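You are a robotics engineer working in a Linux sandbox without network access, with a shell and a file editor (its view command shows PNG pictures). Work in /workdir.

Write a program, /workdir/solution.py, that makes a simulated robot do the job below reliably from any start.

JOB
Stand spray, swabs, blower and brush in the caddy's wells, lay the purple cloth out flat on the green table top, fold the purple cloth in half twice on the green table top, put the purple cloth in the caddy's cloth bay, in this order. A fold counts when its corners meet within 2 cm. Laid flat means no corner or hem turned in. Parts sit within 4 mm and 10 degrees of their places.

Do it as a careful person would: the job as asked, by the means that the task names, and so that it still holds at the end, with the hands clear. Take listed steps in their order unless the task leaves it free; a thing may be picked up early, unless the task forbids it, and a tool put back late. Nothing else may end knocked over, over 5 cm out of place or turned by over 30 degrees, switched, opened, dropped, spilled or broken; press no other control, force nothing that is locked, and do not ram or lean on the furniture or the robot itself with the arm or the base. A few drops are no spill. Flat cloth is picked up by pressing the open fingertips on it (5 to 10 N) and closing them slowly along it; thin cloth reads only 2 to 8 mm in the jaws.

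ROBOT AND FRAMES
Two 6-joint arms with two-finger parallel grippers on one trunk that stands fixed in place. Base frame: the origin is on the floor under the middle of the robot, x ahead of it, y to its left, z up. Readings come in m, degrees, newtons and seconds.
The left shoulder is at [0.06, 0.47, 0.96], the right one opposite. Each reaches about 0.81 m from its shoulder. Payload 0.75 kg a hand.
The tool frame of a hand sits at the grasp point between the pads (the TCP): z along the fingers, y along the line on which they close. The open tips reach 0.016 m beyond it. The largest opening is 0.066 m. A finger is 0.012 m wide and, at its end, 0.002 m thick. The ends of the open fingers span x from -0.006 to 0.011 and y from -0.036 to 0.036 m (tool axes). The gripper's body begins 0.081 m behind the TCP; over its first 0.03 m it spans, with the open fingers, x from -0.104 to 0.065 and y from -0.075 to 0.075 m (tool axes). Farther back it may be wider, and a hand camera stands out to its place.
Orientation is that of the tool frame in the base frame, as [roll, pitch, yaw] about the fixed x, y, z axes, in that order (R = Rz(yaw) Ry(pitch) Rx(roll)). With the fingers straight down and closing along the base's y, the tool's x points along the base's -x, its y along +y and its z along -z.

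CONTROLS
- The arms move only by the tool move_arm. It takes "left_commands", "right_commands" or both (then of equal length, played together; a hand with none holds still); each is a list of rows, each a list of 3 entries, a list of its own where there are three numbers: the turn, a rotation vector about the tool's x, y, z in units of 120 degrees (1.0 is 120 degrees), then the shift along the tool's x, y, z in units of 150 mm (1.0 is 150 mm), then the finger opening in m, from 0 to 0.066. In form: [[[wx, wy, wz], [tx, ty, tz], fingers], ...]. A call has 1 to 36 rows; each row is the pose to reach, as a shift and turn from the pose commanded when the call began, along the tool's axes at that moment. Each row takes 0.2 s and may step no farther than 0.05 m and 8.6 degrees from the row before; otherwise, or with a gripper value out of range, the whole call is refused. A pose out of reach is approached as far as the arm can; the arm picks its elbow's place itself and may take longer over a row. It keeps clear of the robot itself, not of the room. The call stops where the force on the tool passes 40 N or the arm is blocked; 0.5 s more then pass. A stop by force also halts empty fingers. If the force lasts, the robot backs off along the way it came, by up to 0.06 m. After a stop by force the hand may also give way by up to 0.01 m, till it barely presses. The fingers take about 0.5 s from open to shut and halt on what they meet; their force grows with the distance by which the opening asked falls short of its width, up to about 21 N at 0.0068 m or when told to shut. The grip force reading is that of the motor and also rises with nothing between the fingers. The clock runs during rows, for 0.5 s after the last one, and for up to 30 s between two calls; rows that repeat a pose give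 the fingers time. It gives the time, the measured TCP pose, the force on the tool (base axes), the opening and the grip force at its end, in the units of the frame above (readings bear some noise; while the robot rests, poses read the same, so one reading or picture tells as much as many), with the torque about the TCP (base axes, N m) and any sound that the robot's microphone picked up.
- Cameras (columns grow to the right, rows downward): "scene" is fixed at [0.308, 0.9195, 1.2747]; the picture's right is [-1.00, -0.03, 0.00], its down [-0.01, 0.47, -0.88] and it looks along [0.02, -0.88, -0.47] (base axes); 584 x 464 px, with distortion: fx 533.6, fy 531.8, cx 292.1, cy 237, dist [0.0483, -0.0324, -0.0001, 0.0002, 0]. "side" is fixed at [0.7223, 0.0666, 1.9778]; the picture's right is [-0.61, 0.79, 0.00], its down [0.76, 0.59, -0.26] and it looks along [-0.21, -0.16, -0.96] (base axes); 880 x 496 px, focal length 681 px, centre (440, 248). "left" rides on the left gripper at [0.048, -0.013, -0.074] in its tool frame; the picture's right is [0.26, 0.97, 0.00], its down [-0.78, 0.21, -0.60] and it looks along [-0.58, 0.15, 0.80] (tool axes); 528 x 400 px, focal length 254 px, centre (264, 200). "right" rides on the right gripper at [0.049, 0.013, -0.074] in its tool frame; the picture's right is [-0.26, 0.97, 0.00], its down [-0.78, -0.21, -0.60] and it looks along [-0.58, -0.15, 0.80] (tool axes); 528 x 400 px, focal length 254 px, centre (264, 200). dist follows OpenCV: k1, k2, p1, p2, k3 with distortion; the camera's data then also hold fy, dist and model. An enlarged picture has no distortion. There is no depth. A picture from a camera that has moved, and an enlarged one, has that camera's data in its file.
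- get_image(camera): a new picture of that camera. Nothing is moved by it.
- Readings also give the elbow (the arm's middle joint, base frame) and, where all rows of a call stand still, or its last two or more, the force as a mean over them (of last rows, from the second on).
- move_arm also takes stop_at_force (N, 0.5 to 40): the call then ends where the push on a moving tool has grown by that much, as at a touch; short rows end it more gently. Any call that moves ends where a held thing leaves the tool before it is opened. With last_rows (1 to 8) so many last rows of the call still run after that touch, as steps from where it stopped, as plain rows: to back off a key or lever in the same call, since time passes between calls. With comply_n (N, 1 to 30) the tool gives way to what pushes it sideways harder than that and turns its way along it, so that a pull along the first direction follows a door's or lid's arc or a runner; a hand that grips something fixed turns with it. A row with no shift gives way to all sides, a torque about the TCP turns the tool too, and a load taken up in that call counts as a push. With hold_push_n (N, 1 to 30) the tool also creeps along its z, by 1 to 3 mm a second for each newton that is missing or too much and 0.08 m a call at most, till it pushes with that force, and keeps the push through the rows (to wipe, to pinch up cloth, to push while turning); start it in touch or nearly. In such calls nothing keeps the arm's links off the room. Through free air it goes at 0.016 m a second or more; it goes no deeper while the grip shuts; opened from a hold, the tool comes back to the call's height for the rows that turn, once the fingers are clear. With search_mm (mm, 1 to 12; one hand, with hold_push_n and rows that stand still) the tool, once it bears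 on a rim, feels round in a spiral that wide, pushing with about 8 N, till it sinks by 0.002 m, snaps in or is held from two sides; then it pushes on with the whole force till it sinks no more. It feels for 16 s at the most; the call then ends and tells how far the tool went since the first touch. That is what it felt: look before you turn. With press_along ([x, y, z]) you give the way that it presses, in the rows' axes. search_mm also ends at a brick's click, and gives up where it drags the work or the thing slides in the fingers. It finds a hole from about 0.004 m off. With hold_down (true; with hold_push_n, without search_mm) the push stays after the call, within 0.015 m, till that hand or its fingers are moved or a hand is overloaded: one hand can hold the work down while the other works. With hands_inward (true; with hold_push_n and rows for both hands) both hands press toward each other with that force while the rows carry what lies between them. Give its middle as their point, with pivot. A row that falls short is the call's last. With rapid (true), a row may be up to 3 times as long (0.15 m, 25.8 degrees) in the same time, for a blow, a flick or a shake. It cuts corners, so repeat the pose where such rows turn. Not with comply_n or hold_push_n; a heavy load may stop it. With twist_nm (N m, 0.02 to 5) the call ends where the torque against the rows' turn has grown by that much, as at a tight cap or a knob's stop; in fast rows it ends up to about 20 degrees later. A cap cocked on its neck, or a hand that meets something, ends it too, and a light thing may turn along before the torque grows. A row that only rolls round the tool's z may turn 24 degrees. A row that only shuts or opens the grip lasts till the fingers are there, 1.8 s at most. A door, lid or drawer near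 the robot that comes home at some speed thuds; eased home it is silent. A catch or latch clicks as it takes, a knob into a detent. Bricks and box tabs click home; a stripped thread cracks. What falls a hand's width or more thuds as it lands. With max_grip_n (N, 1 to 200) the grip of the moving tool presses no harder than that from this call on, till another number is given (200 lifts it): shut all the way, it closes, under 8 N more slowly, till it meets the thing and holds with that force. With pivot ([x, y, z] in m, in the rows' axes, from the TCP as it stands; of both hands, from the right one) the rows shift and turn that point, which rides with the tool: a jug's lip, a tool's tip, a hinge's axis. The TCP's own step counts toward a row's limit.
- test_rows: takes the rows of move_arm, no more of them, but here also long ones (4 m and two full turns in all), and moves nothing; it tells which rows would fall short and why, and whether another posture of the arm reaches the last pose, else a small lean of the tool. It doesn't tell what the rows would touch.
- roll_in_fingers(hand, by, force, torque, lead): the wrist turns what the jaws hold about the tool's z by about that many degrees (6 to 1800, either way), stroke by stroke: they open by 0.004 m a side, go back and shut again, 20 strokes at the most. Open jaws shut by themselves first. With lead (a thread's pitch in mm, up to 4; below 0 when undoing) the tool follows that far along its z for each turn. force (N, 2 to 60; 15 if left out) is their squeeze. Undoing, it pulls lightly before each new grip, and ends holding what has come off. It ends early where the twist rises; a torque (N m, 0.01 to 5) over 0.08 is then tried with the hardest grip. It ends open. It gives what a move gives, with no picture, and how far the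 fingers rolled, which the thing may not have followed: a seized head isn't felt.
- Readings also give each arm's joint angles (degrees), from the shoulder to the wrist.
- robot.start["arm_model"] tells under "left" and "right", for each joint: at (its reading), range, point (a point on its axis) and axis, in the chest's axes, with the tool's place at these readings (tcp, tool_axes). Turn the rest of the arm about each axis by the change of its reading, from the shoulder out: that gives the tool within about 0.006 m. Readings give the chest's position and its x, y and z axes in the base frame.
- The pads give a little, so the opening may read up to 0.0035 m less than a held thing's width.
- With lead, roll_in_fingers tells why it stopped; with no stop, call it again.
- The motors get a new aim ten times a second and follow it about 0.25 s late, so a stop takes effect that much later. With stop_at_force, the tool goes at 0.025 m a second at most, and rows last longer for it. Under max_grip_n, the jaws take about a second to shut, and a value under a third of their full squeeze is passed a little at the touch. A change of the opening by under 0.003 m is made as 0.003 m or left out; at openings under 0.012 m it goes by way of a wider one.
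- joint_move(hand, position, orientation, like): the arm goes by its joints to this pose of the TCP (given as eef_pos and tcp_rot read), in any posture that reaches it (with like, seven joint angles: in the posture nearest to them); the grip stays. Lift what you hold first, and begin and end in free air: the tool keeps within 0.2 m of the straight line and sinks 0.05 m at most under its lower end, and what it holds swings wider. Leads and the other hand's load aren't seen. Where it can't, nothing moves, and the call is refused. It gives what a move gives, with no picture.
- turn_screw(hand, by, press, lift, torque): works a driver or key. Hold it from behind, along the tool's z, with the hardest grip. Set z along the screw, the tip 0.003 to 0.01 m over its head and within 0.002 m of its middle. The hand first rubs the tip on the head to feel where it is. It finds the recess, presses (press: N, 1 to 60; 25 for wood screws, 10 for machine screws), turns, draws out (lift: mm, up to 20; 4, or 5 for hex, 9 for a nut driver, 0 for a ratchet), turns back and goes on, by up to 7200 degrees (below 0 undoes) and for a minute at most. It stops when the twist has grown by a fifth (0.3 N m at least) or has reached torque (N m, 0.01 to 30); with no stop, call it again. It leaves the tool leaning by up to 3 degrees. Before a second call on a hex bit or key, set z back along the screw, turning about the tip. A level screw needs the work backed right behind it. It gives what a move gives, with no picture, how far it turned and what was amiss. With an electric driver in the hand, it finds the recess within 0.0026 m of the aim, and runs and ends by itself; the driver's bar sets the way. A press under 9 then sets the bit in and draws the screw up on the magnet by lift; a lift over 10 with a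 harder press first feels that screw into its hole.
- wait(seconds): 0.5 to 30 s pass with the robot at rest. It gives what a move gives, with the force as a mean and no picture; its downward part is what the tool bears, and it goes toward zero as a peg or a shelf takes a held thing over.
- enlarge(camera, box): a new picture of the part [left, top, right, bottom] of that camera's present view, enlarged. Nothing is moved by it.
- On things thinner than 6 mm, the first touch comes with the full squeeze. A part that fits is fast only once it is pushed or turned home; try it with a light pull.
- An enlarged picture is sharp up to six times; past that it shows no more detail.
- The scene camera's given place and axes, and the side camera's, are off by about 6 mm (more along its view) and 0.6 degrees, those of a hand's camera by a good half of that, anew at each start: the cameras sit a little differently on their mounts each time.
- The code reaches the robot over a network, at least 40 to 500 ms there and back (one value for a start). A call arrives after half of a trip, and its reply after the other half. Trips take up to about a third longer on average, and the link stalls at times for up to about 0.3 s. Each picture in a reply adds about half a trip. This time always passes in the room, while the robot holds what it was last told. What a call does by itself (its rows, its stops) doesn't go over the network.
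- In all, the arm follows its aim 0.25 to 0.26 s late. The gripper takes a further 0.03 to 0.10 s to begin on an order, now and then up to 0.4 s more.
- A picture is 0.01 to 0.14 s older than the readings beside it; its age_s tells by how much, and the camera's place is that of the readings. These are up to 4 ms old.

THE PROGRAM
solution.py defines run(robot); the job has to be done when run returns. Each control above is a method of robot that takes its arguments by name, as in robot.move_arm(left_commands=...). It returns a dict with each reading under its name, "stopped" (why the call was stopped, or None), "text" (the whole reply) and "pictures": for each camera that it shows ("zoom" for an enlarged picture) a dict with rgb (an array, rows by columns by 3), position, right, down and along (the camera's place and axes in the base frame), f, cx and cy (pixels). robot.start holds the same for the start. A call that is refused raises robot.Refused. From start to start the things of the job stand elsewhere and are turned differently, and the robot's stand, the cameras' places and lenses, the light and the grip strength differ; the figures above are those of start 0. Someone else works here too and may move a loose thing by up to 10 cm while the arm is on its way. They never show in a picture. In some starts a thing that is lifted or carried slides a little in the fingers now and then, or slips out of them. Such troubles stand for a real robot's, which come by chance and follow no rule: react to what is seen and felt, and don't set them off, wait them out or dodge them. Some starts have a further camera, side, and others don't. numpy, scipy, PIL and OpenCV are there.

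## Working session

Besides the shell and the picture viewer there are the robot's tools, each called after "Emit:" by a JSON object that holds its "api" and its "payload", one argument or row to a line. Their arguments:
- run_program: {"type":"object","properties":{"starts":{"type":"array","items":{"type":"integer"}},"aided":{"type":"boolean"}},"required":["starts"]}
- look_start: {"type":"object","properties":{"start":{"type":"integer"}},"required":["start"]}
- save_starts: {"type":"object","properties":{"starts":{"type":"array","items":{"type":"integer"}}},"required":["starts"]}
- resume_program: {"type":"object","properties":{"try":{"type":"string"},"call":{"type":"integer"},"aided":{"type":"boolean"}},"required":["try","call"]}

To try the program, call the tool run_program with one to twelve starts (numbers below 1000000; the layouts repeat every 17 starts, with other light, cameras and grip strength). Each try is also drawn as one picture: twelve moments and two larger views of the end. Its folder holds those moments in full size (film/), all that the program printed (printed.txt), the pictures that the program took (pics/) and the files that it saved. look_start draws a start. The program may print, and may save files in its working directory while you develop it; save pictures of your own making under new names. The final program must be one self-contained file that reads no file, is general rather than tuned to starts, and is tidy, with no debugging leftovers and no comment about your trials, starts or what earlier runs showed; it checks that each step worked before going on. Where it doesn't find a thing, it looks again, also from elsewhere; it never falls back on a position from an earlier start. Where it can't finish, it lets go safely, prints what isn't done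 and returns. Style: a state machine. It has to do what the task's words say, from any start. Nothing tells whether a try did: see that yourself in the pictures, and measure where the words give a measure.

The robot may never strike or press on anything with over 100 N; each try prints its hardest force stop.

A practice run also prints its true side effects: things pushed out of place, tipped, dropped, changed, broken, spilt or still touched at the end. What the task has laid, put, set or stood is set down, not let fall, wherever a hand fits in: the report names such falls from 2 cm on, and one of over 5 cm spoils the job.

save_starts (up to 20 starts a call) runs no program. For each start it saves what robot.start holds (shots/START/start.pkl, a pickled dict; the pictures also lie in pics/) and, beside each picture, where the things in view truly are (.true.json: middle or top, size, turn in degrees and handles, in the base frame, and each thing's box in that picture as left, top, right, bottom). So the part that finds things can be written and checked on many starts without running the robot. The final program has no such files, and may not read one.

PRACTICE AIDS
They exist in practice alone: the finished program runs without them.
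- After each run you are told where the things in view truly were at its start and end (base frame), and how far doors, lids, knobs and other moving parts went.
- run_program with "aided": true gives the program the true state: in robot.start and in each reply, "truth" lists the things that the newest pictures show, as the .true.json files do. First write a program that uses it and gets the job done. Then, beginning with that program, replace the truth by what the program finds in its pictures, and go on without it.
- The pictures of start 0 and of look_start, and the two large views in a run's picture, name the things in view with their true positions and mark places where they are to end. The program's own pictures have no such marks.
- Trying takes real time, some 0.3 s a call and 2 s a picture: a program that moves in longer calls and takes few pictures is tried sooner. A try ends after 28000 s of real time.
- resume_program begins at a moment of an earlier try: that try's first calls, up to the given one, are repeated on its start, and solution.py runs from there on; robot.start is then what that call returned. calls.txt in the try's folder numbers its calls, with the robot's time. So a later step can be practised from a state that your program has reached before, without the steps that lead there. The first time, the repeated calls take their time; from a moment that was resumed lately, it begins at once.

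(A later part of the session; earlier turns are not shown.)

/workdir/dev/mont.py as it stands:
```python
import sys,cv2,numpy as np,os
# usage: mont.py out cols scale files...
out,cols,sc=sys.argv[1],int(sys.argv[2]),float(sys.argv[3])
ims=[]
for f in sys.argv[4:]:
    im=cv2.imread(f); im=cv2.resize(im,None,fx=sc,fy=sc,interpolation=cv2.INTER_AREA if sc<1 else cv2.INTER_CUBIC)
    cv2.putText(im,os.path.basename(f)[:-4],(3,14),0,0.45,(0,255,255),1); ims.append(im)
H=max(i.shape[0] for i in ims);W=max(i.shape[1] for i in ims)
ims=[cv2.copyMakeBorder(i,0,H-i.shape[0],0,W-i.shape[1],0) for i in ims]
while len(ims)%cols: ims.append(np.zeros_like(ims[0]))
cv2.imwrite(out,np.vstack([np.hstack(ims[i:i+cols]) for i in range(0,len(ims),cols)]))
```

```bash
cd /workdir/runs; for r in 077_start18 077_start19 077_start20 077_start21 077_start22 077_start29 077_start31; do echo == $r; grep -n -A14 '^fold' $r/log.txt | tail -16 | grep -v miss | cut -c1-220; done; cat 078_start11/printed.txt | cut -c1-220 | head -60; ls 078_start11
```

```text
== 077_start18
--
169:fold  call 325 t 608.5 real 22.0
170-      sure left 4 36
173-   ridge (array([ 3.1, -2.8,  5.5]), 'yaw -89 lean 30 slope 0.047', array([-3.,  7., 10.])) (array([1. , 0.7, 3.2]), 'yaw -88 lean 3 slope 0.050', array([-3.6, -3.7,  8.7]))
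174-   !! move_arm stopped in row 3 (left hand): the held thing left the tool; the commanded pose is now the measured one []
175-        cut short at [0.0294, 0.0283] [array([-0.1, -0.7,  1.3]), array([-2.3, -1.8,  4.2])]
176-  snap 14 ridge [[0.32, -0.204, 0.746], [0.32, -0.21, 0.752], [0.606, -0.209, 0.752], [0.608, -0.198, 0.741]] 0.46 0.766 {}
177-      hover [-0.6  1.5 -0.1] [-2.  -1.5  1.9]
178-      hover [-0.9  2.3  0.4] [-2.  -1.5  2.1]
179-      hover [-0.5  1.9  2.2] [-1.9 -1.2  2.2]
180-         (array([-0.2, -4. ,  7.8]), 0.0147, array([-3.1,  4.4,  0.6])) (array([-0.4,  0.5,  5.7]), 0.0147, array([-1.5, -1.8, -1.2]))
181-         (array([-0.5, -4.4,  8.3]), 0.0028, array([-2.7,  4.9, -0.2])) (array([-0.5,  1.2,  6.4]), 0.0024, array([ 0.2, -0.7, -0.4]))
182-  snap 15 ridge [[0.324, -0.202, 0.751], [0.324, -0.209, 0.755], [0.599, -0.211, 0.752], [0.601, -0.201, 0.741]] 0.46 0.77 {}
183-  snap 18 up [[0.329, -0.204, 0.869], [0.329, -0.211, 0.872], [0.5, -0.215, 0.752], [0.504, -0.205, 0.741]] 0.31 0.897 {}
== 077_start19
--
191:fold  call 368 t 644.3 real 23.4
192-      sure left 2 27
197-   ridge (array([ 1.6, -3.1,  5.3]), 'yaw -87 lean 30 slope 0.055', array([-1.6,  3.1, 13.1])) (array([ 0.5, -1.7,  1.8]), 'yaw -86 lean 10 slope 0.052', array([-3.7, -2.9,  8.8]))
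198-  snap 15 ridge [[0.679, -0.129, 0.745], [0.387, -0.147, 0.74], [0.386, -0.159, 0.741], [0.666, -0.144, 0.743]] 0.48 0.755 {}
199-      hover [-0.   2.5  0.3] [0.2 0.3 3.1]
200-      hover [0.4 2.8 1.3] [0.2 0.3 3.1]
201-      hover [0.2 3.3 1.8] [0.3 0.5 3.1]
202-         (array([-2.5, -3.2,  6.5]), 0.0149, array([-4.4,  3.8,  0. ])) (array([-0.1, -0.6,  4.7]), 0.0149, array([-2.3, -0.7,  1.5]))
203-         (array([ 0.6, -3.4,  8.3]), 0.0022, array([-2.2,  3.1,  2.3])) (array([ 0.3, -0.9,  4.8]), 0.0089, array([-3.2, -2.4,  1.4]))
204-  snap 16 ridge [[0.679, -0.129, 0.745], [0.39, -0.143, 0.743], [0.388, -0.158, 0.743], [0.666, -0.144, 0.743]] 0.47 0.758 {}
205-  snap 19 up [[0.582, -0.146, 0.745], [0.362, -0.027, 0.745], [0.396, -0.156, 0.867], [0.563, -0.16, 0.743]] 0.35 0.882 {}
== 077_start20
--
143:fold  call 264 t 504.7 real 17.0
144-      sure left 0 20
148-   ridge (array([0.3, 0.2, 5.8]), 'yaw -88 lean 30 slope 0.048', array([-2.3,  5.6, 12.4])) (array([-0.3, -0.8,  2.6]), 'yaw -87 lean 10 slope 0.050', array([-1.6, -2.1,  7.9]))
149-   !! move_arm stopped in row 4 (left hand): the held thing left the tool; the commanded pose is now the measured one []
150-        cut short at [0.0216, 0.0221] [array([-2.6,  1.8,  1.9]), array([-2.6, -2.6,  1.3])]
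151-  snap 10 ridge [[0.326, -0.156, 0.747], [0.602, -0.149, 0.745], [0.614, -0.149, 0.748], [0.327, -0.147, 0.744]] 0.48 0.761 {}
152-      hover [-0.6  1.   0.1] [-2.2 -2.8  0.5]
153-      hover [-1.5  1.3  0.1] [-1.5 -1.6  2. ]
154-      hover [-0.8  0.9  1.6] [-1.3 -1.4  2.2]
155-         (array([-2.9, -1.9,  7.1]), 0.0146, array([-2.5,  3.7, -0.4])) (array([-2.2,  0.9,  4.4]), 0.0146, array([-2.1, -2.6, -1.3]))
156-         (array([-3.3, -3.7,  8.6]), 0.0032, array([-1.1,  0.7,  1.2])) (array([-2.1,  0.9,  4.6]), 0.0027, array([-1.6, -1.9,  0.4]))
157-  snap 11 ridge [[0.331, -0.158, 0.75], [0.596, -0.145, 0.745], [0.608, -0.144, 0.747], [0.332, -0.146, 0.747]] 0.45 0.765 {}
== 077_start21
--
167:fold  call 337 t 611.2 real 25.3
168-      sure left 1 23
173-   ridge (array([ 0.6, -2.1,  6.2]), 'yaw -88 lean 30 slope 0.050', array([-1.2,  4.3, 11.3])) (array([-0.1,  0.1,  2.3]), 'yaw -87 lean 10 slope 0.052', array([-1.3, -2.2, 12.2]))
174-   !! move_arm stopped in row 3 (right hand): the held thing left the tool; the commanded pose is now the measured one []
175-        cut short at [0.0276, 0.0293] [array([ 0.1, -1. ,  1.7]), array([-0.6, -0.4,  3.5])]
176-  snap 16 ridge [[0.616, -0.156, 0.742], [0.331, -0.153, 0.742], [0.329, -0.161, 0.744], [0.611, -0.161, 0.743]] 0.47 0.762 {}
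177-      hover [0.5 1.9 0.4] [-0.7 -1.3  1.7]
178-      hover [0.5 2.5 0.8] [-0.5 -1.2  1.8]
179-      hover [0.5 2.4 1.9] [-0.4 -1.1  1.9]
180-         (array([-6.9, -4. ,  7.5]), 0.0144, array([-4.4,  4.8,  0.8])) (array([-5.3,  1.6,  3.9]), 0.0146, array([-2.5, -3.3, -1.3]))
181-         (array([-5.9, -4.9,  8.4]), 0.0026, array([-2.3,  3. ,  0.5])) (array([-5.2,  0.9,  4. ]), 0.0024, array([-0.1, -0.5,  0.4]))
== 077_start22
--
170:fold  call 383 t 751.2 real 31.1
171-      sure left 5 26
176-   ridge (array([ 1.2, -1.7,  5.5]), 'yaw -89 lean 30 slope 0.055', array([ 0. ,  3.1, 11.9])) (array([-1.6, -1.5,  2.1]), 'yaw -88 lean 10 slope 0.051', array([-1.9, -3.1, 12.6]))
177-   !! move_arm stopped in row 3 (left hand): the force on the tool passed its limit at 40 N (the readings are from after the  []
178-        cut short at [0.0268, 0.027] [array([-3.1,  2. ,  2.1]), array([-2.3, -0.9,  4.1])]
179-  snap 20 ridge [[0.327, -0.157, 0.763], [0.603, -0.157, 0.76], [0.625, -0.143, 0.741], [0.323, -0.155, 0.753]] 0.48 0.763 {}
180-      hover [-0.9  1.   0. ] [-2.7 -2.5  0.8]
181-      hover [-1.4  1.7 -0. ] [-2.3 -2.   1.4]
182-      hover [-1.5  1.2  1.1] [-2.3 -2.   2.4]
183-      hover [-1.   1.7  1.9] [-2.2 -1.8  2.7]
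184-         (array([-4.2, -3.1,  7. ]), 0.0148, array([-1.5,  3.4, -2. ])) (array([-9.9, -0.9,  4.2]), 0.0135, array([-1.4, -1.1, -3.5]))
== 077_start29
--
139:fold  call 292 t 541.9 real 19.4
140-      sure left 0 25
143-   ridge (array([-0.2, -0.3,  4.6]), 'yaw -88 lean 30 slope 0.052', array([-2.7,  4.6, 13.9])) (array([-1. ,  0.3,  1.7]), 'yaw -87 lean 10 slope 0.048', array([-1.4, -2.2,  8.4]))
144-  snap 14 ridge [[0.599, -0.147, 0.745], [0.301, -0.156, 0.742], [0.296, -0.154, 0.742], [0.591, -0.149, 0.747]] 0.49 0.754 {}
145-      hover [3.  2.8 0. ] [-0.9 -0.7  1.9]
146-      hover [3.6 3.5 0.3] [-0.8 -0.7  2. ]
147-      hover [4.  3.2 1.3] [-0.7 -0.6  2.1]
148-      hover [4.1 2.9 2. ] [-0.6 -0.5  2.2]
149-         (array([-0.4,  1.3,  5.9]), 0.0148, array([-1.3,  1.4, -3.2])) (array([-3.2,  0.5,  3.1]), 0.0151, array([-1.9, -2.5, -1.4]))
150-         (array([1. , 0.2, 7. ]), 0.0018, array([ 0.4, -2. ,  0.1])) (array([-3.3, -0.1,  3.3]), 0.0018, array([-2. , -1.1,  0.2]))
151-  snap 15 ridge [[0.599, -0.147, 0.745], [0.29, -0.153, 0.743], [0.308, -0.155, 0.744], [0.591, -0.149, 0.747]] 0.49 0.757 {}
152-  snap 18 up [[0.514, -0.159, 0.745], [0.252, -0.047, 0.743], [0.314, -0.158, 0.863], [0.505, -0.161, 0.747]] 0.37 0.876 {}
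153-   corner [ 0.5155 -0.1603] [ 0.2195 -0.0063] [0.0018, 0.0018]
== 077_start31
--
207:fold  call 476 t 975.7 real 39.2
208-      sure left 4 23
211-   ridge (array([ 0.8, -2.3,  4.8]), 'yaw -90 lean 30 slope 0.051', array([-0.8,  3.5, 13.9])) (array([-0.3, -0.8,  1.7]), 'yaw -89 lean 10 slope 0.053', array([ 0.3, -2.9, 14.6]))
212-   !! move_arm stopped in row 3 (right hand): the held thing left the tool; the commanded pose is now the measured one []
213-        cut short at [0.0301, 0.0298] [array([0.4, 1.2, 2.8]), array([1.7, 1.3, 0.5])]
214-  snap 28 ridge [[0.288, -0.165, 0.741], [0.565, -0.156, 0.751], [0.585, -0.146, 0.743], [0.291, -0.148, 0.741]] 0.47 0.758 {}
215-      hover [-0.6  1.  -0.1] [-1.7 -2.8  0.8]
216-      hover [-0.8  1.5 -0.1] [-1.3 -2.5  1.9]
217-      hover [-1.1  2.1  0.1] [-1.2 -2.3  2.1]
218-      hover [-1.4  2.4  0.4] [-1.1 -2.1  2.2]
219-      hover [0.  2.5 0.9] [-0.6 -1.6  2.6]
220-      hover [-0.   2.5  1.5] [-0.5 -1.6  2.7]
221-      hover [-0.9  0.3  4.8] [-0.5 -1.4  2.9]
inspect call 2 real 0.0
   scan d000 area 0.51  open 0.5 [[304, -166, 2], [611, -150, 2], [624, -147, 1], [306, -163, 1]]
     sheet [151, 317, 156, 317] fill 1.01 lacks [2, -2, 0, 0] raised [1, 2, 2, 1] at [311, -165] pairs [4, 13, 305, 307, 318, 321]
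fold call 11 real 0.5
      sure left 1 17
      miss left [-0.3 -2.4  2.7] -0.001
      miss right [ 0.6 -1.3  1.2] -0.002
   ridge (array([ 1.9, -0.4,  7.1]), 'yaw -88 lean 30 slope 0.052', array([-2. ,  5.4, 12. ])) (array([-0.1,  1.7,  3.3]), 'yaw -87 lean 10 slope 0.048', array([-1.8, -2.2,  8.6]))
   !! move_arm stopped in row 2 (right hand): the held thing left the tool; the commanded pose is now the measured one []
        cut short at [0.0359, 0.0347] [array([ 1.7, -1.4,  3.3]), array([1. , 0.4, 4.8])]
  snap 1 ridge [[0.315, -0.162, 0.752], [0.596, -0.164, 0.742], [0.608, -0.161, 0.741], [0.316, -0.158, 0.741]] 0.48 0.757 {}
      hover [-1.1  1.5  0.3] [-0.5 -0.2  2.1]
      hover [-1.2  1.8  0.8] [-0.4  0.   2.3]
      hover [-0.2  1.   2.5] [-0.2  0.1  2.4]
         (array([-2.4, -1.6,  8.9]), 0.0149, array([-2.4,  3.5, -1.3])) (array([-3.6,  2.4,  5.9]), 0.0145, array([-2.7, -2.9, -1.5]))
         (array([-2.4, -3.2, 10.3]), 0.0031, array([-0.7, -0.1,  0.3])) (array([-3.3,  2.6,  6.2]), 0.0074, array([-1.6, -1.2,  0.8]))
  snap 2 ridge [[0.318, -0.16, 0.755], [0.595, -0.164, 0.742], [0.608, -0.161, 0.741], [0.313, -0.154, 0.741]] 0.47 0.759 {}
  snap 5 up [[0.33, -0.154, 0.87], [0.49, -0.181, 0.742], [0.505, -0.181, 0.741], [0.317, -0.067, 0.768]] 0.34 0.877 {}
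   corner [ 0.5069 -0.1793] [ 0.1961 -0.0145] [0.0031, 0.0016]
  snap 6 down [[0.467, -0.17, 0.755], [0.494, -0.181, 0.742], [0.508, -0.18, 0.741], [0.378, -0.081, 0.751]] 0.26 0.765 {}
   placed [-0.4 -2.1  0.5] [0.7 1.1 1.3]
  snap 7 open [[0.479, -0.177, 0.752], [0.493, -0.182, 0.742], [0.508, -0.181, 0.741], [0.378, -0.081, 0.75]] 0.26 0.768 {}
  snap 8 smoothed [[0.492, -0.181, 0.741], [0.488, -0.18, 0.742], [0.5, -0.18, 0.741], [0.377, -0.075, 0.749]] 0.27 0.771 {}
  snap 9 smoothed [[0.491, -0.174, 0.741], [0.487, -0.173, 0.742], [0.5, -0.173, 0.741], [0.376, -0.07, 0.747]] 0.26 0.761 {}
inspect call 54 real 5.6
   scan d010 area 0.27  open 0.26 [[489, -171, 1], [485, -170, 2], [498, -170, 1], [374, -68, 7]]
     sheet [158, 161, 168, 152] fill 1.01 lacks [-1, 3, 6, 3] raised [3, 1, 2, 2] at [334, -156] pairs [4, 9, 13, 152, 155, 161]
Traceback (most recent call last):
  File "solution.py", line 2952, in run
    print(H.stroke([c+.03*d],tip-.075*d,tip+.005*d)); tell('diag')
          ~~~~~~~~^^^^^^^^^^^^^^^^^^^^^^^^^^^^^^^^^
  File "solution.py", line 2102, in stroke
    self.touch(holder, a, 0.0, self.PUSH)
    ~~~~~~~~~~^^^^^^^^^^^^^^^^^^^^^^^^^^^
  File "solution.py", line 1965, in touch
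    self.site.move(hand, low, step=0.02)
    ~~~~~~~~~~~~~~^^^^^^^^^^^^^^^^^^^^^^
  File "solution.py", line 1041, in move
    stopped = self.rig.go(hand, *poses, **options)
  File "solution.py", line 410, in go
    return self.follow({name: poses}, openings=None if opening is None else {name: opening}, **options)
           ~~~~~~~~~~~^^^^^^^^^^^^^^^^^^^^^^^^^^^^^^^^^^^^^^^^^^^^^^^^^^^^^^^^^^^^^^^^^^^^^^^^^^^^^^^^^
  File "solution.py", line 382, in follow
    raise Trouble(f"the {name} hand's way leads out of its reach")
<run_path>.Trouble: the left hand's way leads out of its reach
calls.txt
d000_scan.png
d001_ridge.png
d002_ridge.png
d003_corner.png
d004_view.png
d005_up.png
d006_down.png
d007_open.png
d008_smoothed.png
d009_smoothed.png
d010_scan.png
film
film.png
pics
printed.txt
solution.py
state.pkl
v001_scan.pkl
v002_scan.pkl
v003_scan.pkl
v004_scan.pkl
v005_scan.pkl
v006_scan.pkl
```

```bash
cd /workdir/runs; for r in 051_start3 051_start7 051_start11 051_start0 051_start9 084_start23 084_start30 093_start18 093_start31 077_start18 077_start20 077_start21; do echo == $r; grep -n -B3 -A14 '^stow' $r/log.txt | grep -v -E 'miss|hover|level|sure' | cut -c1-200 | head -30; done
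```

```text
== 051_start3
159-inspect  call 370 t 706.9 real 33.0
160-   scan d019 area 0.29  open 0.28 [[283, -154, 4], [305, -163, 2], [307, -165, 5], [315, -179, 2]]
161-     sheet [158, 160, 170, 183] fill 0.99 lacks [1, 2, 4, 20] raised [3, 2, 2, 2] at [284, -178] pairs [4, 16, 19, 24, 26, 41]
162:stow  call 379 t 725.4 real 33.2
163-   pinch right [ 0.448 -0.139] yaw 93 lean 31 0.0087
164-   pinch left [ 0.439 -0.028] yaw -83 lean 31 0.0023
165-  snap 20 up [[0.42, -0.115, 0.741], [0.428, -0.121, 0.749], [0.427, -0.152, 0.776], [0.437, -0.16, 0.758]] 0.07 0.923 {}
166-   widths [0.0023, 0.0087]
167-  snap 21 down [[0.395, 0.097, 0.775], [0.408, 0.093, 0.761], [0.431, 0.06, 0.746], [0.425, 0.041, 0.746]] 0.25 0.797 {}
168-check_bay  call 397 t 764.4 real 35.5
169-   scan d022 area 0.31  open 0.3 [[393, 99, 35], [405, 95, 21], [428, 62, 6], [422, 43, 6]]
170-     sheet [167, 194, 200, 150] fill 0.94 lacks [-3, 14, 38, -2] raised [3, 2, 3, 1] at [379, 45] pairs [19, 20, 43, 57, 59, 69]
171-   in bay [-0.1001 -0.0863] [0.091  0.1021]
172-finish  call 405 t 777.7 real 35.8
173-END done
== 051_start7
159-inspect  call 318 t 634.8 real 29.2
160-   scan d012 area 0.27  open 0.27 [[242, -169, 1], [328, -135, 1], [254, -165, 1], [258, -185, 1]]
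161-     sheet [160, 160, 156, 170] fill 1.00 lacks [4, 6, 1, 16] raised [2, 2, 10, 2] at [241, -185] pairs [13, 21, 23, 80, 85, 92]
162:stow  call 326 t 650.9 real 29.5
163-   pinch right [ 0.393 -0.147] yaw -88 lean 12 0.003
164-   pinch left [ 0.389 -0.036] yaw -86 lean 31 0.0021
165-  snap 13 up [[0.377, -0.157, 0.763], [0.418, -0.153, 0.806], [0.393, -0.148, 0.759], [0.391, -0.171, 0.78]] 0.07 0.935 {}
166-   widths [0.0021, 0.003]
167-  snap 14 down [[0.367, 0.048, 0.745], [0.399, 0.043, 0.745], [0.369, 0.058, 0.746], [0.388, 0.032, 0.745]] 0.23 0.803 {}
168-check_bay  call 344 t 698.9 real 32.3
169-   scan d015 area 0.27  open 0.27 [[369, 44, 5], [401, 38, 5], [371, 53, 6], [389, 27, 5]]
170-     sheet [158, 165, 170, 158] fill 0.99 lacks [3, 8, 15, 5] raised [3, 7, 3, 2] at [370, 24] pairs [9, 16, 26, 32, 33, 34]
171-   in bay [-0.0817 -0.0941] [0.0873 0.0721]
172-finish  call 352 t 714.0 real 32.5
173-END done
== 051_start11
131-inspect  call 264 t 485.7 real 25.1
132-   scan d010 area 0.26  open 0.25 [[296, -157, 3], [342, -150, 1], [294, -155, 1], [295, -156, 2]]
133-     sheet [152, 156, 163, 155] fill 1.01 lacks [5, 1, 3, 4] raised [3, 1, 4, 4] at [300, -154] pairs [2, 2, 3, 47, 47, 48]
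134:stow  call 272 t 499.5 real 25.4
135-   pinch right [ 0.445 -0.136] yaw 91 lean 12 0.0029
136-   pinch left [ 0.442 -0.027] yaw 93 lean 31 0.003
137-  snap 11 up [[0.406, -0.159, 0.777], [0.424, -0.152, 0.786], [0.42, -0.157, 0.761], [0.41, -0.148, 0.764]] 0.07 0.93 {}
138-   widths [0.003, 0.0029]
139-  snap 12 down [[0.436, 0.043, 0.747], [0.446, 0.045, 0.745], [0.427, 0.046, 0.745], [0.425, 0.054, 0.747]] 0.21 0.805 {}
140-check_bay  call 289 t 544.3 real 29.1
141-   scan d013 area 0.26  open 0.26 [[433, 46, 7], [443, 48, 5], [424, 49, 5], [423, 57, 7]]
142-     sheet [156, 151, 157, 172] fill 1.01 lacks [3, 6, 3, 5] raised [2, 3, 4, 1] at [425, 48] pairs [8, 10, 10, 15, 19, 22]
143-   in bay [-0.0729 -0.0825] [0.0961 0.0765]
144-finish  call 297 t 555.0 real 29.3
145-END done
== 051_start0
== 051_start9
== 084_start23
165-inspect  call 365 t 667.4 real 32.3
166-   scan d020 area 0.26  open 0.26 [[441, -198, 1], [434, -188, 1], [422, -196, 1], [435, -190, 31]]
167-     sheet [156, 156, 159, 156] fill 1.01 lacks [4, 3, 5, 2] raised [5, 2, 6, 4] at [287, -214] pairs [12, 14, 19, 30, 32, 33]
168:stow  call 374 t 686.5 real 32.7
170-   ridge (array([-1.1, -0.1,  5. ]), 'yaw -87 lean 20 slope 0.078', array([ 0.4, -1.4,  9.8])) (array([-2.8, -2.7,  4.4]), 'yaw 96 lean 43 slope -0.076', array([ 0. , -2.2, 16.8]))
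171-   !! move_arm stopped in row 2 (right hand): the force on the tool passed its limit at 40 N (the readings are from after the []
172-        cut short at [0.0179, 0.0321] [array([ 1.6, -2.5,  0.8]), array([3. , 2.1, 0.5])]
174-        cut short at [0.017, 0.0163] [array([ 0.2, -2.7,  3. ]), array([-1.4, -0.2,  2.9])]
175-         (array([-1.4, -3.6,  7.9]), 0.0027, array([-2.6,  6.2,  0.6])) (array([-5.2,  4. , 10.2]), 0.0029, array([-1. ,  0.2,  0. ]))
176-  snap 21 ridge [[0.414, -0.199, 0.741], [0.409, -0.19, 0.741], [0.4, -0.199, 0.741], [0.402, -0.19, 0.772]] 0.23 0.773 {}
177-  snap 22 up [[0.293, -0.213, 0.776], [0.294, -0.196, 0.773], [0.295, -0.2, 0.774], [0.322, -0.205, 0.788]] 0.08 0.929 {}
178-   widths [0.0026, 0.0031]
179-  snap 23 down [[0.529, -0.006, 0.745], [0.526, 0.008, 0.745], [0.523, 0.005, 0.745], [0.517, 0.007, 0.779]] 0.23 0.784 {}
180-check_bay  call 405 t 746.6 real 36.2
181-   scan d024 area 0.26  open 0.26 [[537, -3, 5], [534, 11, 5], [531, 8, 5], [524, 9, 40]]
182-     sheet [171, 154, 156, 151] fill 0.99 lacks [7, 15, 10, 3] raised [4, 5, 4, 3] at [389, -16] pairs [4, 13, 14, 36, 36, 39]
== 084_start30
155-inspect  call 346 t 657.2 real 32.3
156-   scan d020 area 0.27  open 0.26 [[551, -124, 8], [520, -151, 1], [501, -155, 10], [534, -153, 4]]
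157-     sheet [162, 156, 157, 174] fill 1.00 lacks [15, -1, 1, 2] raised [1, 1, 2, 2] at [379, -161] pairs [14, 21, 34, 34, 42, 59]
158:stow  call 355 t 675.9 real 32.8
160-   ridge (array([ 1.7, -1.2,  5.9]), 'yaw -90 lean 20 slope 0.081', array([-3.1,  3.6,  9.4])) (array([-0.2, -0.2,  5.4]), 'yaw 93 lean 43 slope -0.082', array([-1.6, -3.2, 14.6]))
161-         (array([20.2, -2.6, 11.1]), 0.0024, array([-2.8,  3.8,  2.7])) (array([12.3,  3.7,  6.6]), 0.0024, array([-1.5, -1. , -0.5]))
162-  snap 21 ridge [[0.543, -0.129, 0.746], [0.511, -0.158, 0.742], [0.492, -0.16, 0.75], [0.52, -0.157, 0.751]] 0.24 0.767 {}
163-  snap 22 up [[0.416, -0.123, 0.754], [0.399, -0.158, 0.774], [0.397, -0.154, 0.785], [0.412, -0.158, 0.776]] 0.06 0.926 {}
164-   widths [0.0024, 0.0024]
165-  snap 23 down [[0.623, 0.07, 0.752], [0.571, 0.03, 0.76], [0.565, 0.034, 0.758], [0.603, 0.047, 0.755]] 0.23 0.776 {}
166-check_bay  call 381 t 727.3 real 36.2
167-   scan d024 area 0.26  open 0.26 [[631, 72, 12], [579, 31, 19], [573, 35, 17], [611, 49, 13]]
168-     sheet [178, 151, 155, 168] fill 0.96 lacks [31, -3, 1, -1] raised [2, 1, 4, 10] at [472, 40] pairs [7, 30, 37, 41, 67, 69]
169-   beyond bay -0.0010 [0.5565 0.1914 0.0007]
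170-check_wells  call 389 t 742.1 real 36.6
171-   seated? 0.3 [10.4  7.9 -3.8] 0.0 true [  1  -1 -18] 0
172-   seated? 0.37 [ 0.7 -0.8  0.6] 0.0 true [  1  -1 -18] 0
== 093_start18
202-inspect  call 451 t 865.0 real 41.1
203-   scan d027 area 0.26  open 0.26 [[487, -203, 1], [497, -185, 7], [489, -202, 1], [482, -188, 0]]
204-     sheet [154, 158, 159, 155] fill 1.01 lacks [6, -3, 4, 2] raised [4, 1, 2, 3] at [341, -210] pairs [2, 16, 16, 17, 20, 21]
205:stow  call 460 t 884.8 real 41.5
209-   ridge (array([ 0.8, -3.3,  5.9]), 'yaw -90 lean 30 slope 0.063', array([-2.3,  3.9,  7.9])) (array([-2.9, -0.1,  4.1]), 'yaw -89 lean 11 slope 0.042', array([-3.8, -4.6,  6. ]))
210-       pressed [136 142 144 151] w [0.05, 0.0508]
211-       gathered [117 125 124 135] w [0.0171, 0.0171]
212-       shut [123 131 130 140] w [0.0021, 0.0035]
213-  snap 28 ridge [[0.496, -0.202, 0.742], [0.505, -0.183, 0.747], [0.495, -0.201, 0.741], [0.488, -0.189, 0.74]] 0.23 0.768 {}
214-  snap 29 up [[0.367, -0.198, 0.78], [0.367, -0.175, 0.769], [0.362, -0.216, 0.776], [0.36, -0.208, 0.777]] 0.07 0.931 {}
215-   widths [0.0021, 0.0035]
216-  snap 30 down [[0.581, 0.0, 0.746], [0.582, 0.036, 0.748], [0.576, -0.015, 0.745], [0.571, -0.003, 0.745]] 0.22 0.795 {}
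217-check_bay  call 498 t 955.8 real 48.4
218-   scan d031 area 0.27  open 0.26 [[580, 0, 6], [581, 36, 8], [575, -15, 5], [570, -3, 5]]
219-     sheet [182, 154, 150, 155] fill 1.00 lacks [8, 3, 3, 2] raised [3, 1, 4, 0] at [428, -6] pairs [10, 13, 16, 36, 41, 51]
== 093_start31
182-inspect  call 442 t 806.0 real 42.4
183-   scan d027 area 0.24  open 0.24 [[461, -150, 1], [474, -148, 1], [483, -146, 1], [473, -138, 1]]
184-     sheet [158, 145, 153, 156] fill 1.00 lacks [3, 2, 4, 6] raised [2, 1, 9, 9] at [332, -165] pairs [9, 10, 13, 13, 16, 23]
185:stow  call 451 t 824.8 real 42.8
189-   ridge (array([1. , 0.4, 5.3]), 'yaw -89 lean 30 slope 0.040', array([-1.8,  3.2,  7.4])) (array([-1. ,  0.4,  2.8]), 'yaw -87 lean 11 slope 0.025', array([-4.3, -4.4,  8.3]))
190-       pressed [125 135 137 146] w [0.0496, 0.0499]
191-       gathered [107 118 121 130] w [0.0155, 0.0164]
193-       shut [109 119 113 119] w [0.0037, 0.0031]
194-  snap 28 ridge [[0.468, -0.142, 0.741], [0.472, -0.134, 0.743], [0.478, -0.138, 0.741], [0.477, -0.13, 0.742]] 0.2 0.775 {}
195-  snap 29 up [[0.327, -0.139, 0.785], [0.35, -0.137, 0.79], [0.35, -0.144, 0.781], [0.34, -0.131, 0.778]] 0.07 0.932 {}
196-   widths [0.0034, 0.0031]
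197-  snap 30 down [[0.434, 0.056, 0.744], [0.462, 0.049, 0.751], [0.469, 0.049, 0.747], [0.44, 0.08, 0.744]] 0.19 0.796 {}
198-check_bay  call 491 t 890.2 real 50.4
199-   scan d031 area 0.24  open 0.24 [[437, 49, 5], [466, 43, 10], [474, 43, 6], [443, 74, 4]]
== 077_start18
190-inspect  call 369 t 682.2 real 26.4
191-   scan d023 area 0.27  open 0.27 [[500, -190, 9], [502, -203, 12], [501, -209, 3], [502, -201, 1]]
192-     sheet [159, 160, 160, 159] fill 1.01 lacks [1, 3, 4, 6] raised [1, 1, 2, 2] at [351, -201] pairs [8, 11, 11, 13, 14, 20]
193:stow  call 376 t 692.7 real 26.6
198-   ridge (array([ 1.2, -0. ,  5.8]), 'yaw -94 lean 20 slope 0.077', array([-4. ,  4.5,  7.6])) (array([1.3, 1.9, 8.2]), 'yaw 89 lean 37 slope -0.080', array([-1.8, -0.2, 11.1]))
200-        cut short at [0.029, 0.0276] [array([-1.3,  1.9, -0.1]), array([-1.9, -1.7,  4.3])]
202-        cut short at [0.0154, 0.0129] [array([-2.2,  3. ,  2.6]), array([-2.3, -1.3,  3.3])]
203-  snap 24 ridge [[0.485, -0.202, 0.747], [0.494, -0.203, 0.755], [0.494, -0.211, 0.745], [0.495, -0.205, 0.741]] 0.24 0.764 {}
== 077_start20
165-inspect  call 307 t 586.7 real 22.0
166-   scan d019 area 0.26  open 0.26 [[521, -150, 13], [508, -151, 2], [520, -149, 5], [501, -146, 13]]
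167-     sheet [155, 155, 156, 159] fill 1.01 lacks [1, 1, 1, 3] raised [3, 2, 1, 4] at [364, -162] pairs [8, 13, 14, 17, 20, 21]
168:stow  call 314 t 598.0 real 22.2
173-   ridge (array([ 0.3, -1.7,  5.8]), 'yaw -87 lean 20 slope 0.081', array([-3.2,  3.8,  9.9])) (array([0.7, 1.5, 6.3]), 'yaw 95 lean 37 slope -0.078', array([-1.8, -3. , 12.9]))
175-        cut short at [0.0146, 0.0159] [array([ 2. , -3.9,  1.6]), array([0.3, 0.5, 1.5])]
176-  snap 20 ridge [[0.511, -0.155, 0.753], [0.5, -0.156, 0.743], [0.511, -0.155, 0.746], [0.485, -0.155, 0.753]] 0.23 0.765 {}
182-         (array([-1.6, -4.6,  8.9]), 0.0146, array([-5.4,  7. ,  2.7])) (array([-2. ,  3.9,  7.6]), 0.0132, array([-0.8,  0.6, -5. ]))
== 077_start21
190-inspect  call 382 t 683.4 real 30.7
191-   scan d025 area 0.26  open 0.26 [[518, -141, 1], [508, -125, 14], [521, -142, 15], [513, -146, 1]]
192-     sheet [157, 161, 161, 155] fill 1.01 lacks [1, 3, 4, 2] raised [3, 1, 3, 4] at [365, -134] pairs [7, 14, 17, 21, 22, 25]
193:stow  call 390 t 700.4 real 31.1
198-   ridge (array([0.5, 2.2, 3.5]), 'yaw 88 lean 5 slope -0.082', array([ 2.7, -3.5, 12.4])) (array([1. , 2.3, 6.5]), 'yaw 89 lean 37 slope -0.083', array([-1.3, -1.5, 13.9]))
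200-        cut short at [0.0228, 0.0221] [array([ 1.3, -1. ,  1. ]), array([1. , 0.9, 1.7])]
201-  snap 26 ridge [[0.498, -0.151, 0.741], [0.481, -0.139, 0.755], [0.5, -0.15, 0.754], [0.494, -0.154, 0.742]] 0.23 0.766 {}
207-         (array([-1.7, -2.1,  7.5]), 0.0132, array([ 1.1, -1.7,  1.2])) (array([-7. ,  4.1,  7.5]), 0.0151, array([-0.8, -0.2, -4.4]))
```

```bash
cd /workdir; cat src/e_clothsight.py | sed -n 135,251p; grep -n -E "HALF|BAY|FLOOR_Z|INSERT_Z|RIM" src/b_caddy.py | head -20
```

```text
        bend = np.arctan2(before[:, 0] * after[:, 1] - before[:, 1] * after[:, 0], (before * after).sum(1))
        peaks = np.nonzero((bend > 0.7) & (bend == ndimage.maximum_filter1d(bend, 21, mode="wrap")))[0]
        corners = []
        for i in peaks:
            sides, crooked = [], 0.0
            for sign in (-1, 1):
                points = line[(i + sign * np.arange(4, leg + 1)) % count]
                way = np.linalg.svd(points - points.mean(0))[2][0]
                way *= np.sign(way @ (points[-1] - points[0]))
                crooked = max(crooked, np.std((points - points.mean(0)) @ [way[1], -way[0]]))
                sides.append((points.mean(0), way))
            (p, a), (q, b) = sides
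            angle = np.degrees(np.arccos(np.clip(a @ b, -1, 1)))
            if not 30 < angle < 140:
                continue
            tip = p + a * np.linalg.solve(np.c_[a, -b], q - p)[0]
            blunt = max(np.linalg.norm(line - tip, axis=1).min() - 0.002, 0)
            faults = [(angle - 90) / 12, blunt / 0.002, crooked / 0.0012,
                      self.raised(tip, a, b) / 0.004, self.uneven(tip, a, b) / 0.08]
            corners.append(Corner(tip, unit(a + b), np.exp(-0.5 * norm(faults) ** 2)))
        return sorted(corners, key=lambda c: -c.quality)

    def raised(self, tip, a, b):
        """How much the views disagree about a corner's two edges: they agree only at the table's level."""
        worst = 0.0
        for along, other in ((a, b), (b, a)):
            out = -unit(other - along * (other @ along))
            strip = tip + np.arange(0.002, 0.02, 0.002)[:, None, None] * along + np.arange(-0.003, 0.015, 0.001)[:, None] * out
            widths = [self.read(layer, strip).sum(1).mean() * 0.001
                      for layer, seen in zip(self.layers, self.seen) if self.read(seen, strip).min() > 0.5]
            if widths:
                worst = max(worst, np.ptp(widths))
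        return worst

    def uneven(self, tip, a, b):
        """How much the shade varies within a corner; a single flat layer is evenly lit."""
        u, v = np.meshgrid(*[np.arange(0.004, 0.024, 0.001)] * 2)
        patch = tip + u[..., None] * a + v[..., None] * b
        shades = [self.read(cv2.GaussianBlur(picture[..., 1], (0, 0), 1.0), patch)
                  for picture, seen in zip(self.pictures, self.seen) if self.read(seen, patch).min() > 0.5]
        return float(np.median([s.std() / (s.mean() + 5) for s in shades])) if shades else 0.1


class Sheet:
    """The four-sided shape of cloth that lies open or folded. Its corners run counter-clockwise."""

    ROUND = 0.008       # how much a corner may lack without being turned in
    # after one fold and after two: the range of the shorter sides, of the longer ones, and what a corner may lack
    FOLDED = {1: ((0.14, 0.163), (0.27, 0.324), 0.011), 2: ((0.12, 0.164), (0.12, 0.164), 0.009)}

    def __init__(self, cloth):
        angle = cv2.minAreaRect(np.float32(cloth.outline))[2]
        lines = [self.hem(cloth, angle + 90 * k) for k in range(4)]
        self.corners = np.array([np.linalg.solve([a[0], b[0]], [a[1], b[1]]) for a, b in zip(lines[-1:] + lines, lines)])
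        self.sides = np.linalg.norm(np.roll(self.corners, -1, 0) - self.corners, axis=1)
        self.area, self.fill = cloth.area, cloth.area / cv2.contourArea(np.float32(self.corners))
        self.outline, self.normals = cloth.outline, cloth.normals
        # how much is missing at each corner
        self.lacks = np.array([((cloth.outline - tip) @ unit(self.middle - tip)).min() for tip in self.corners])
        self.raised = np.array([np.sort(cloth.blur.take(cloth.index(tip) + np.arange(-25, 26), mode="wrap"))[-18] for tip in self.corners])  # DEV

    @staticmethod
    def hem(cloth, facing):
        """The straight side that faces about this way: its outward normal, and its offset along that."""
        points = cloth.outline[cloth.normals @ direction(facing) > 0.8]
        if len(points) < 20:
            return direction(facing), (cloth.outline @ direction(facing)).max()
        normals = direction(facing + np.arange(-12, 12.1, 0.5)).T
        offsets = normals @ points.T
        marks = offsets.max(1)[:, None] - np.arange(0, 0.03, 0.001)
        beyond = offsets[:, None] - marks[..., None]
        support = np.exp(-0.5 * (beyond / 0.002) ** 2).sum(2) - (beyond > 0.005).sum(2)
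        i, j = np.unravel_index(support.argmax(), support.shape)
        return normals[i], marks[i, j] + np.mean(beyond[i, j][abs(beyond[i, j]) < 0.004])

    @property
    def middle(self):
        return self.corners.mean(0)

    @property
    def open(self):
        """Whether it is spread to about its full size, though corners may be turned in."""
        return self.sides.min() > 0.9 * CLOTH_SIDE and self.fill > 0.92 and self.lacks.max() < 0.055

    def flat(self, slack):
        return (self.sides.min() > 0.95 * CLOTH_SIDE - slack and self.area ** 0.5 > CLOTH_SIDE - 0.004 - slack / 2
                and self.lacks.max() < self.ROUND + slack)

    def folded(self, times, slack):
        """Whether it has the size of the cloth folded in half so often; layers that don't meet make it larger."""
        *ranges, lack = self.FOLDED[times]
        pairs = sorted((self.sides[::2], self.sides[1::2]), key=sum)
        return (self.fill > 0.9 and self.lacks.max() < lack + slack
                and all(low - slack < pair.min() and pair.max() < high + slack for pair, (low, high) in zip(pairs, ranges)))

    def side_facing(self, way):
        """The number of the side that faces most this way. Side k runs from corner k to the next."""
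        return int(np.argmax([unit(self.on_side(k) - self.middle) @ way for k in range(4)]))

    def on_side(self, k, share=0.5):
        return self.corners[k % 4] + share * (self.corners[(k + 1) % 4] - self.corners[k % 4])

    def moved_onto(self, cloth, by, edge):
        """The same shape after a slide of about `by`, fitted to as much of it as lies beyond the table's edge."""
        def placed(x, points):
            return self.middle + by + x[:2] + (points - self.middle) @ spin(x[2] * 200)[:2, :2].T

        keep = np.nonzero(self.outline[:, 0] + by[0] > edge + 0.03)[0][::4]
        depth = (ndimage.distance_transform_edt(cloth.mask) - ndimage.distance_transform_edt(~cloth.mask)) * cloth.cell
        x = np.zeros(3)
        for scale in (0.01, 0.002):
            x = least_squares(lambda x: cloth.read(depth, placed(x, self.outline[keep])), x, loss="cauchy",
                              f_scale=scale, diff_step=None, jac="3-point", x_scale=0.01).x
        other = copy.copy(self)
        other.corners, other.outline = placed(x, self.corners), placed(x, self.outline)
        other.misfit = np.percentile(abs(cloth.read(depth, other.outline[keep])), 85)
        return other
37:    HALF = (0.105, 0.17)
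38:    RIM_Z, INSERT_Z, FLOOR_Z = 0.026, 0.022, 0.004
43:    BAY, BAY_HALF = (0.0, -0.064), 0.101
49:    def well(self, name, z=INSERT_Z):
54:        return abs(self.pose.local(np.c_[places, np.zeros(len(places))])[:, :2] - self.BAY).max(1) - self.BAY_HALF
59:        outside = np.linalg.norm(np.maximum(abs(local) - [*self.HALF, self.RIM_Z], 0), axis=1)
60:        wall = (self.BAY_HALF - abs(local[:, :2] - self.BAY)).min(1)
61:        inside = np.minimum(local[:, 2] - self.FLOOR_Z, np.hypot(wall, np.maximum(local[:, 2] - self.RIM_Z, 0)))
76:            inside = (abs(u) < cls.HALF[0]) & (abs(v) < cls.HALF[1])
77:            around = (abs(u) < cls.HALF[0] + 0.03) & (abs(v) < cls.HALF[1] + 0.03)
78:            dark = (abs(u) < cls.HALF[0] - cls.WALL) & (v > cls.DIVIDER_Y) & (v < cls.HALF[1] - cls.WALL)
90:        p, n = rounded_outline(*self.HALF, 0.012, step)
94:        parts = [(np.c_[p - n * inset[:, None], np.where(foot, self.FILLET * (1 - out / slant), self.RIM_Z)],
96:        p, n = rounded_outline(self.HALF[0] - self.WALL, self.HALF[1] - self.WALL, 0.008, step)
101:        parts.append((np.c_[p, np.where(wall_seen, self.INSERT_Z, self.RIM_Z)], n, np.full(len(p), 0.7)))
105:            parts.append((np.c_[[x, self.WELL_Y] + radius * n, np.full(len(n), self.INSERT_Z)], -n, np.ones(len(n))))
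151:        inside = (abs(u) < self.HALF[0]) & (abs(v) < self.HALF[1])
152:        dark = (abs(u) < self.HALF[0] - self.WALL) & (v > self.DIVIDER_Y) & (v < self.HALF[1] - self.WALL)
```

```bash
cd /workdir; ls runs/080_start11 runs/064_start11 runs/093_start18 runs/093_start31 | grep png | tr '\n' ' '; python dev/mont.py /tmp/m1.png 4 0.85 runs/080_start11/d004_* runs/080_start11/d005_* runs/064_start11/d004_* runs/064_start11/d005_* runs/093_start18/d026_* runs/093_start18/d027_* runs/093_start18/d029_* runs/093_start18/d030_* runs/093_start31/d026_* runs/093_start31/d027_* runs/093_start31/d029_* runs/093_start31/d030_*
```

```text
d000_scan.png d001_ridge.png d002_ridge.png d003_up.png d004_down.png d005_scan.png d006_ridge.png d007_ridge.png d008_up.png d009_down.png d010_scan.png film.png d000_w15.png d001_shut.png d002_up.png d003_up.png d004_down.png d005_end.png film.png d000_scan.png d001_scan.png d002_hang.png d003_laid.png d004_unpinched.png d005_scan.png d006_hang.png d007_laid.png d008_unpinched.png d009_scan.png d010_scan.png d011_hang.png d012_laid.png d013_unpinched.png d014_scan.png d015_scan.png d016_hang.png d017_laid.png d018_unpinched.png d019_scan.png d020_ridge.png d021_up.png d022_down.png d023_scan.png d024_ridge.png d025_up.png d026_down.png d027_scan.png d028_ridge.png d029_up.png d030_down.png d031_scan.png d032_scan.png d033_scan.png d034_hang.png d035_laid.png d036_unpinched.png d037_scan.png film.png d000_scan.png d001_scan.png d002_hang.png d003_laid.png d004_unpinched.png d005_scan.png d006_hang.png d007_laid.png d008_unpinched.png d009_scan.png d010_scan.png d011_hang.png d012_laid.png d013_unpinched.png d014_scan.png d015_hang.png d016_laid.png d017_unpinched.png d018_scan.png d019_scan.png d020_ridge.png d021_up.png d022_down.png d023_scan.png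 d024_ridge.png d025_up.png d026_down.png d027_scan.png d028_ridge.png d029_up.png d030_down.png d031_scan.png d032_scan.png d033_scan.png film.png 
```

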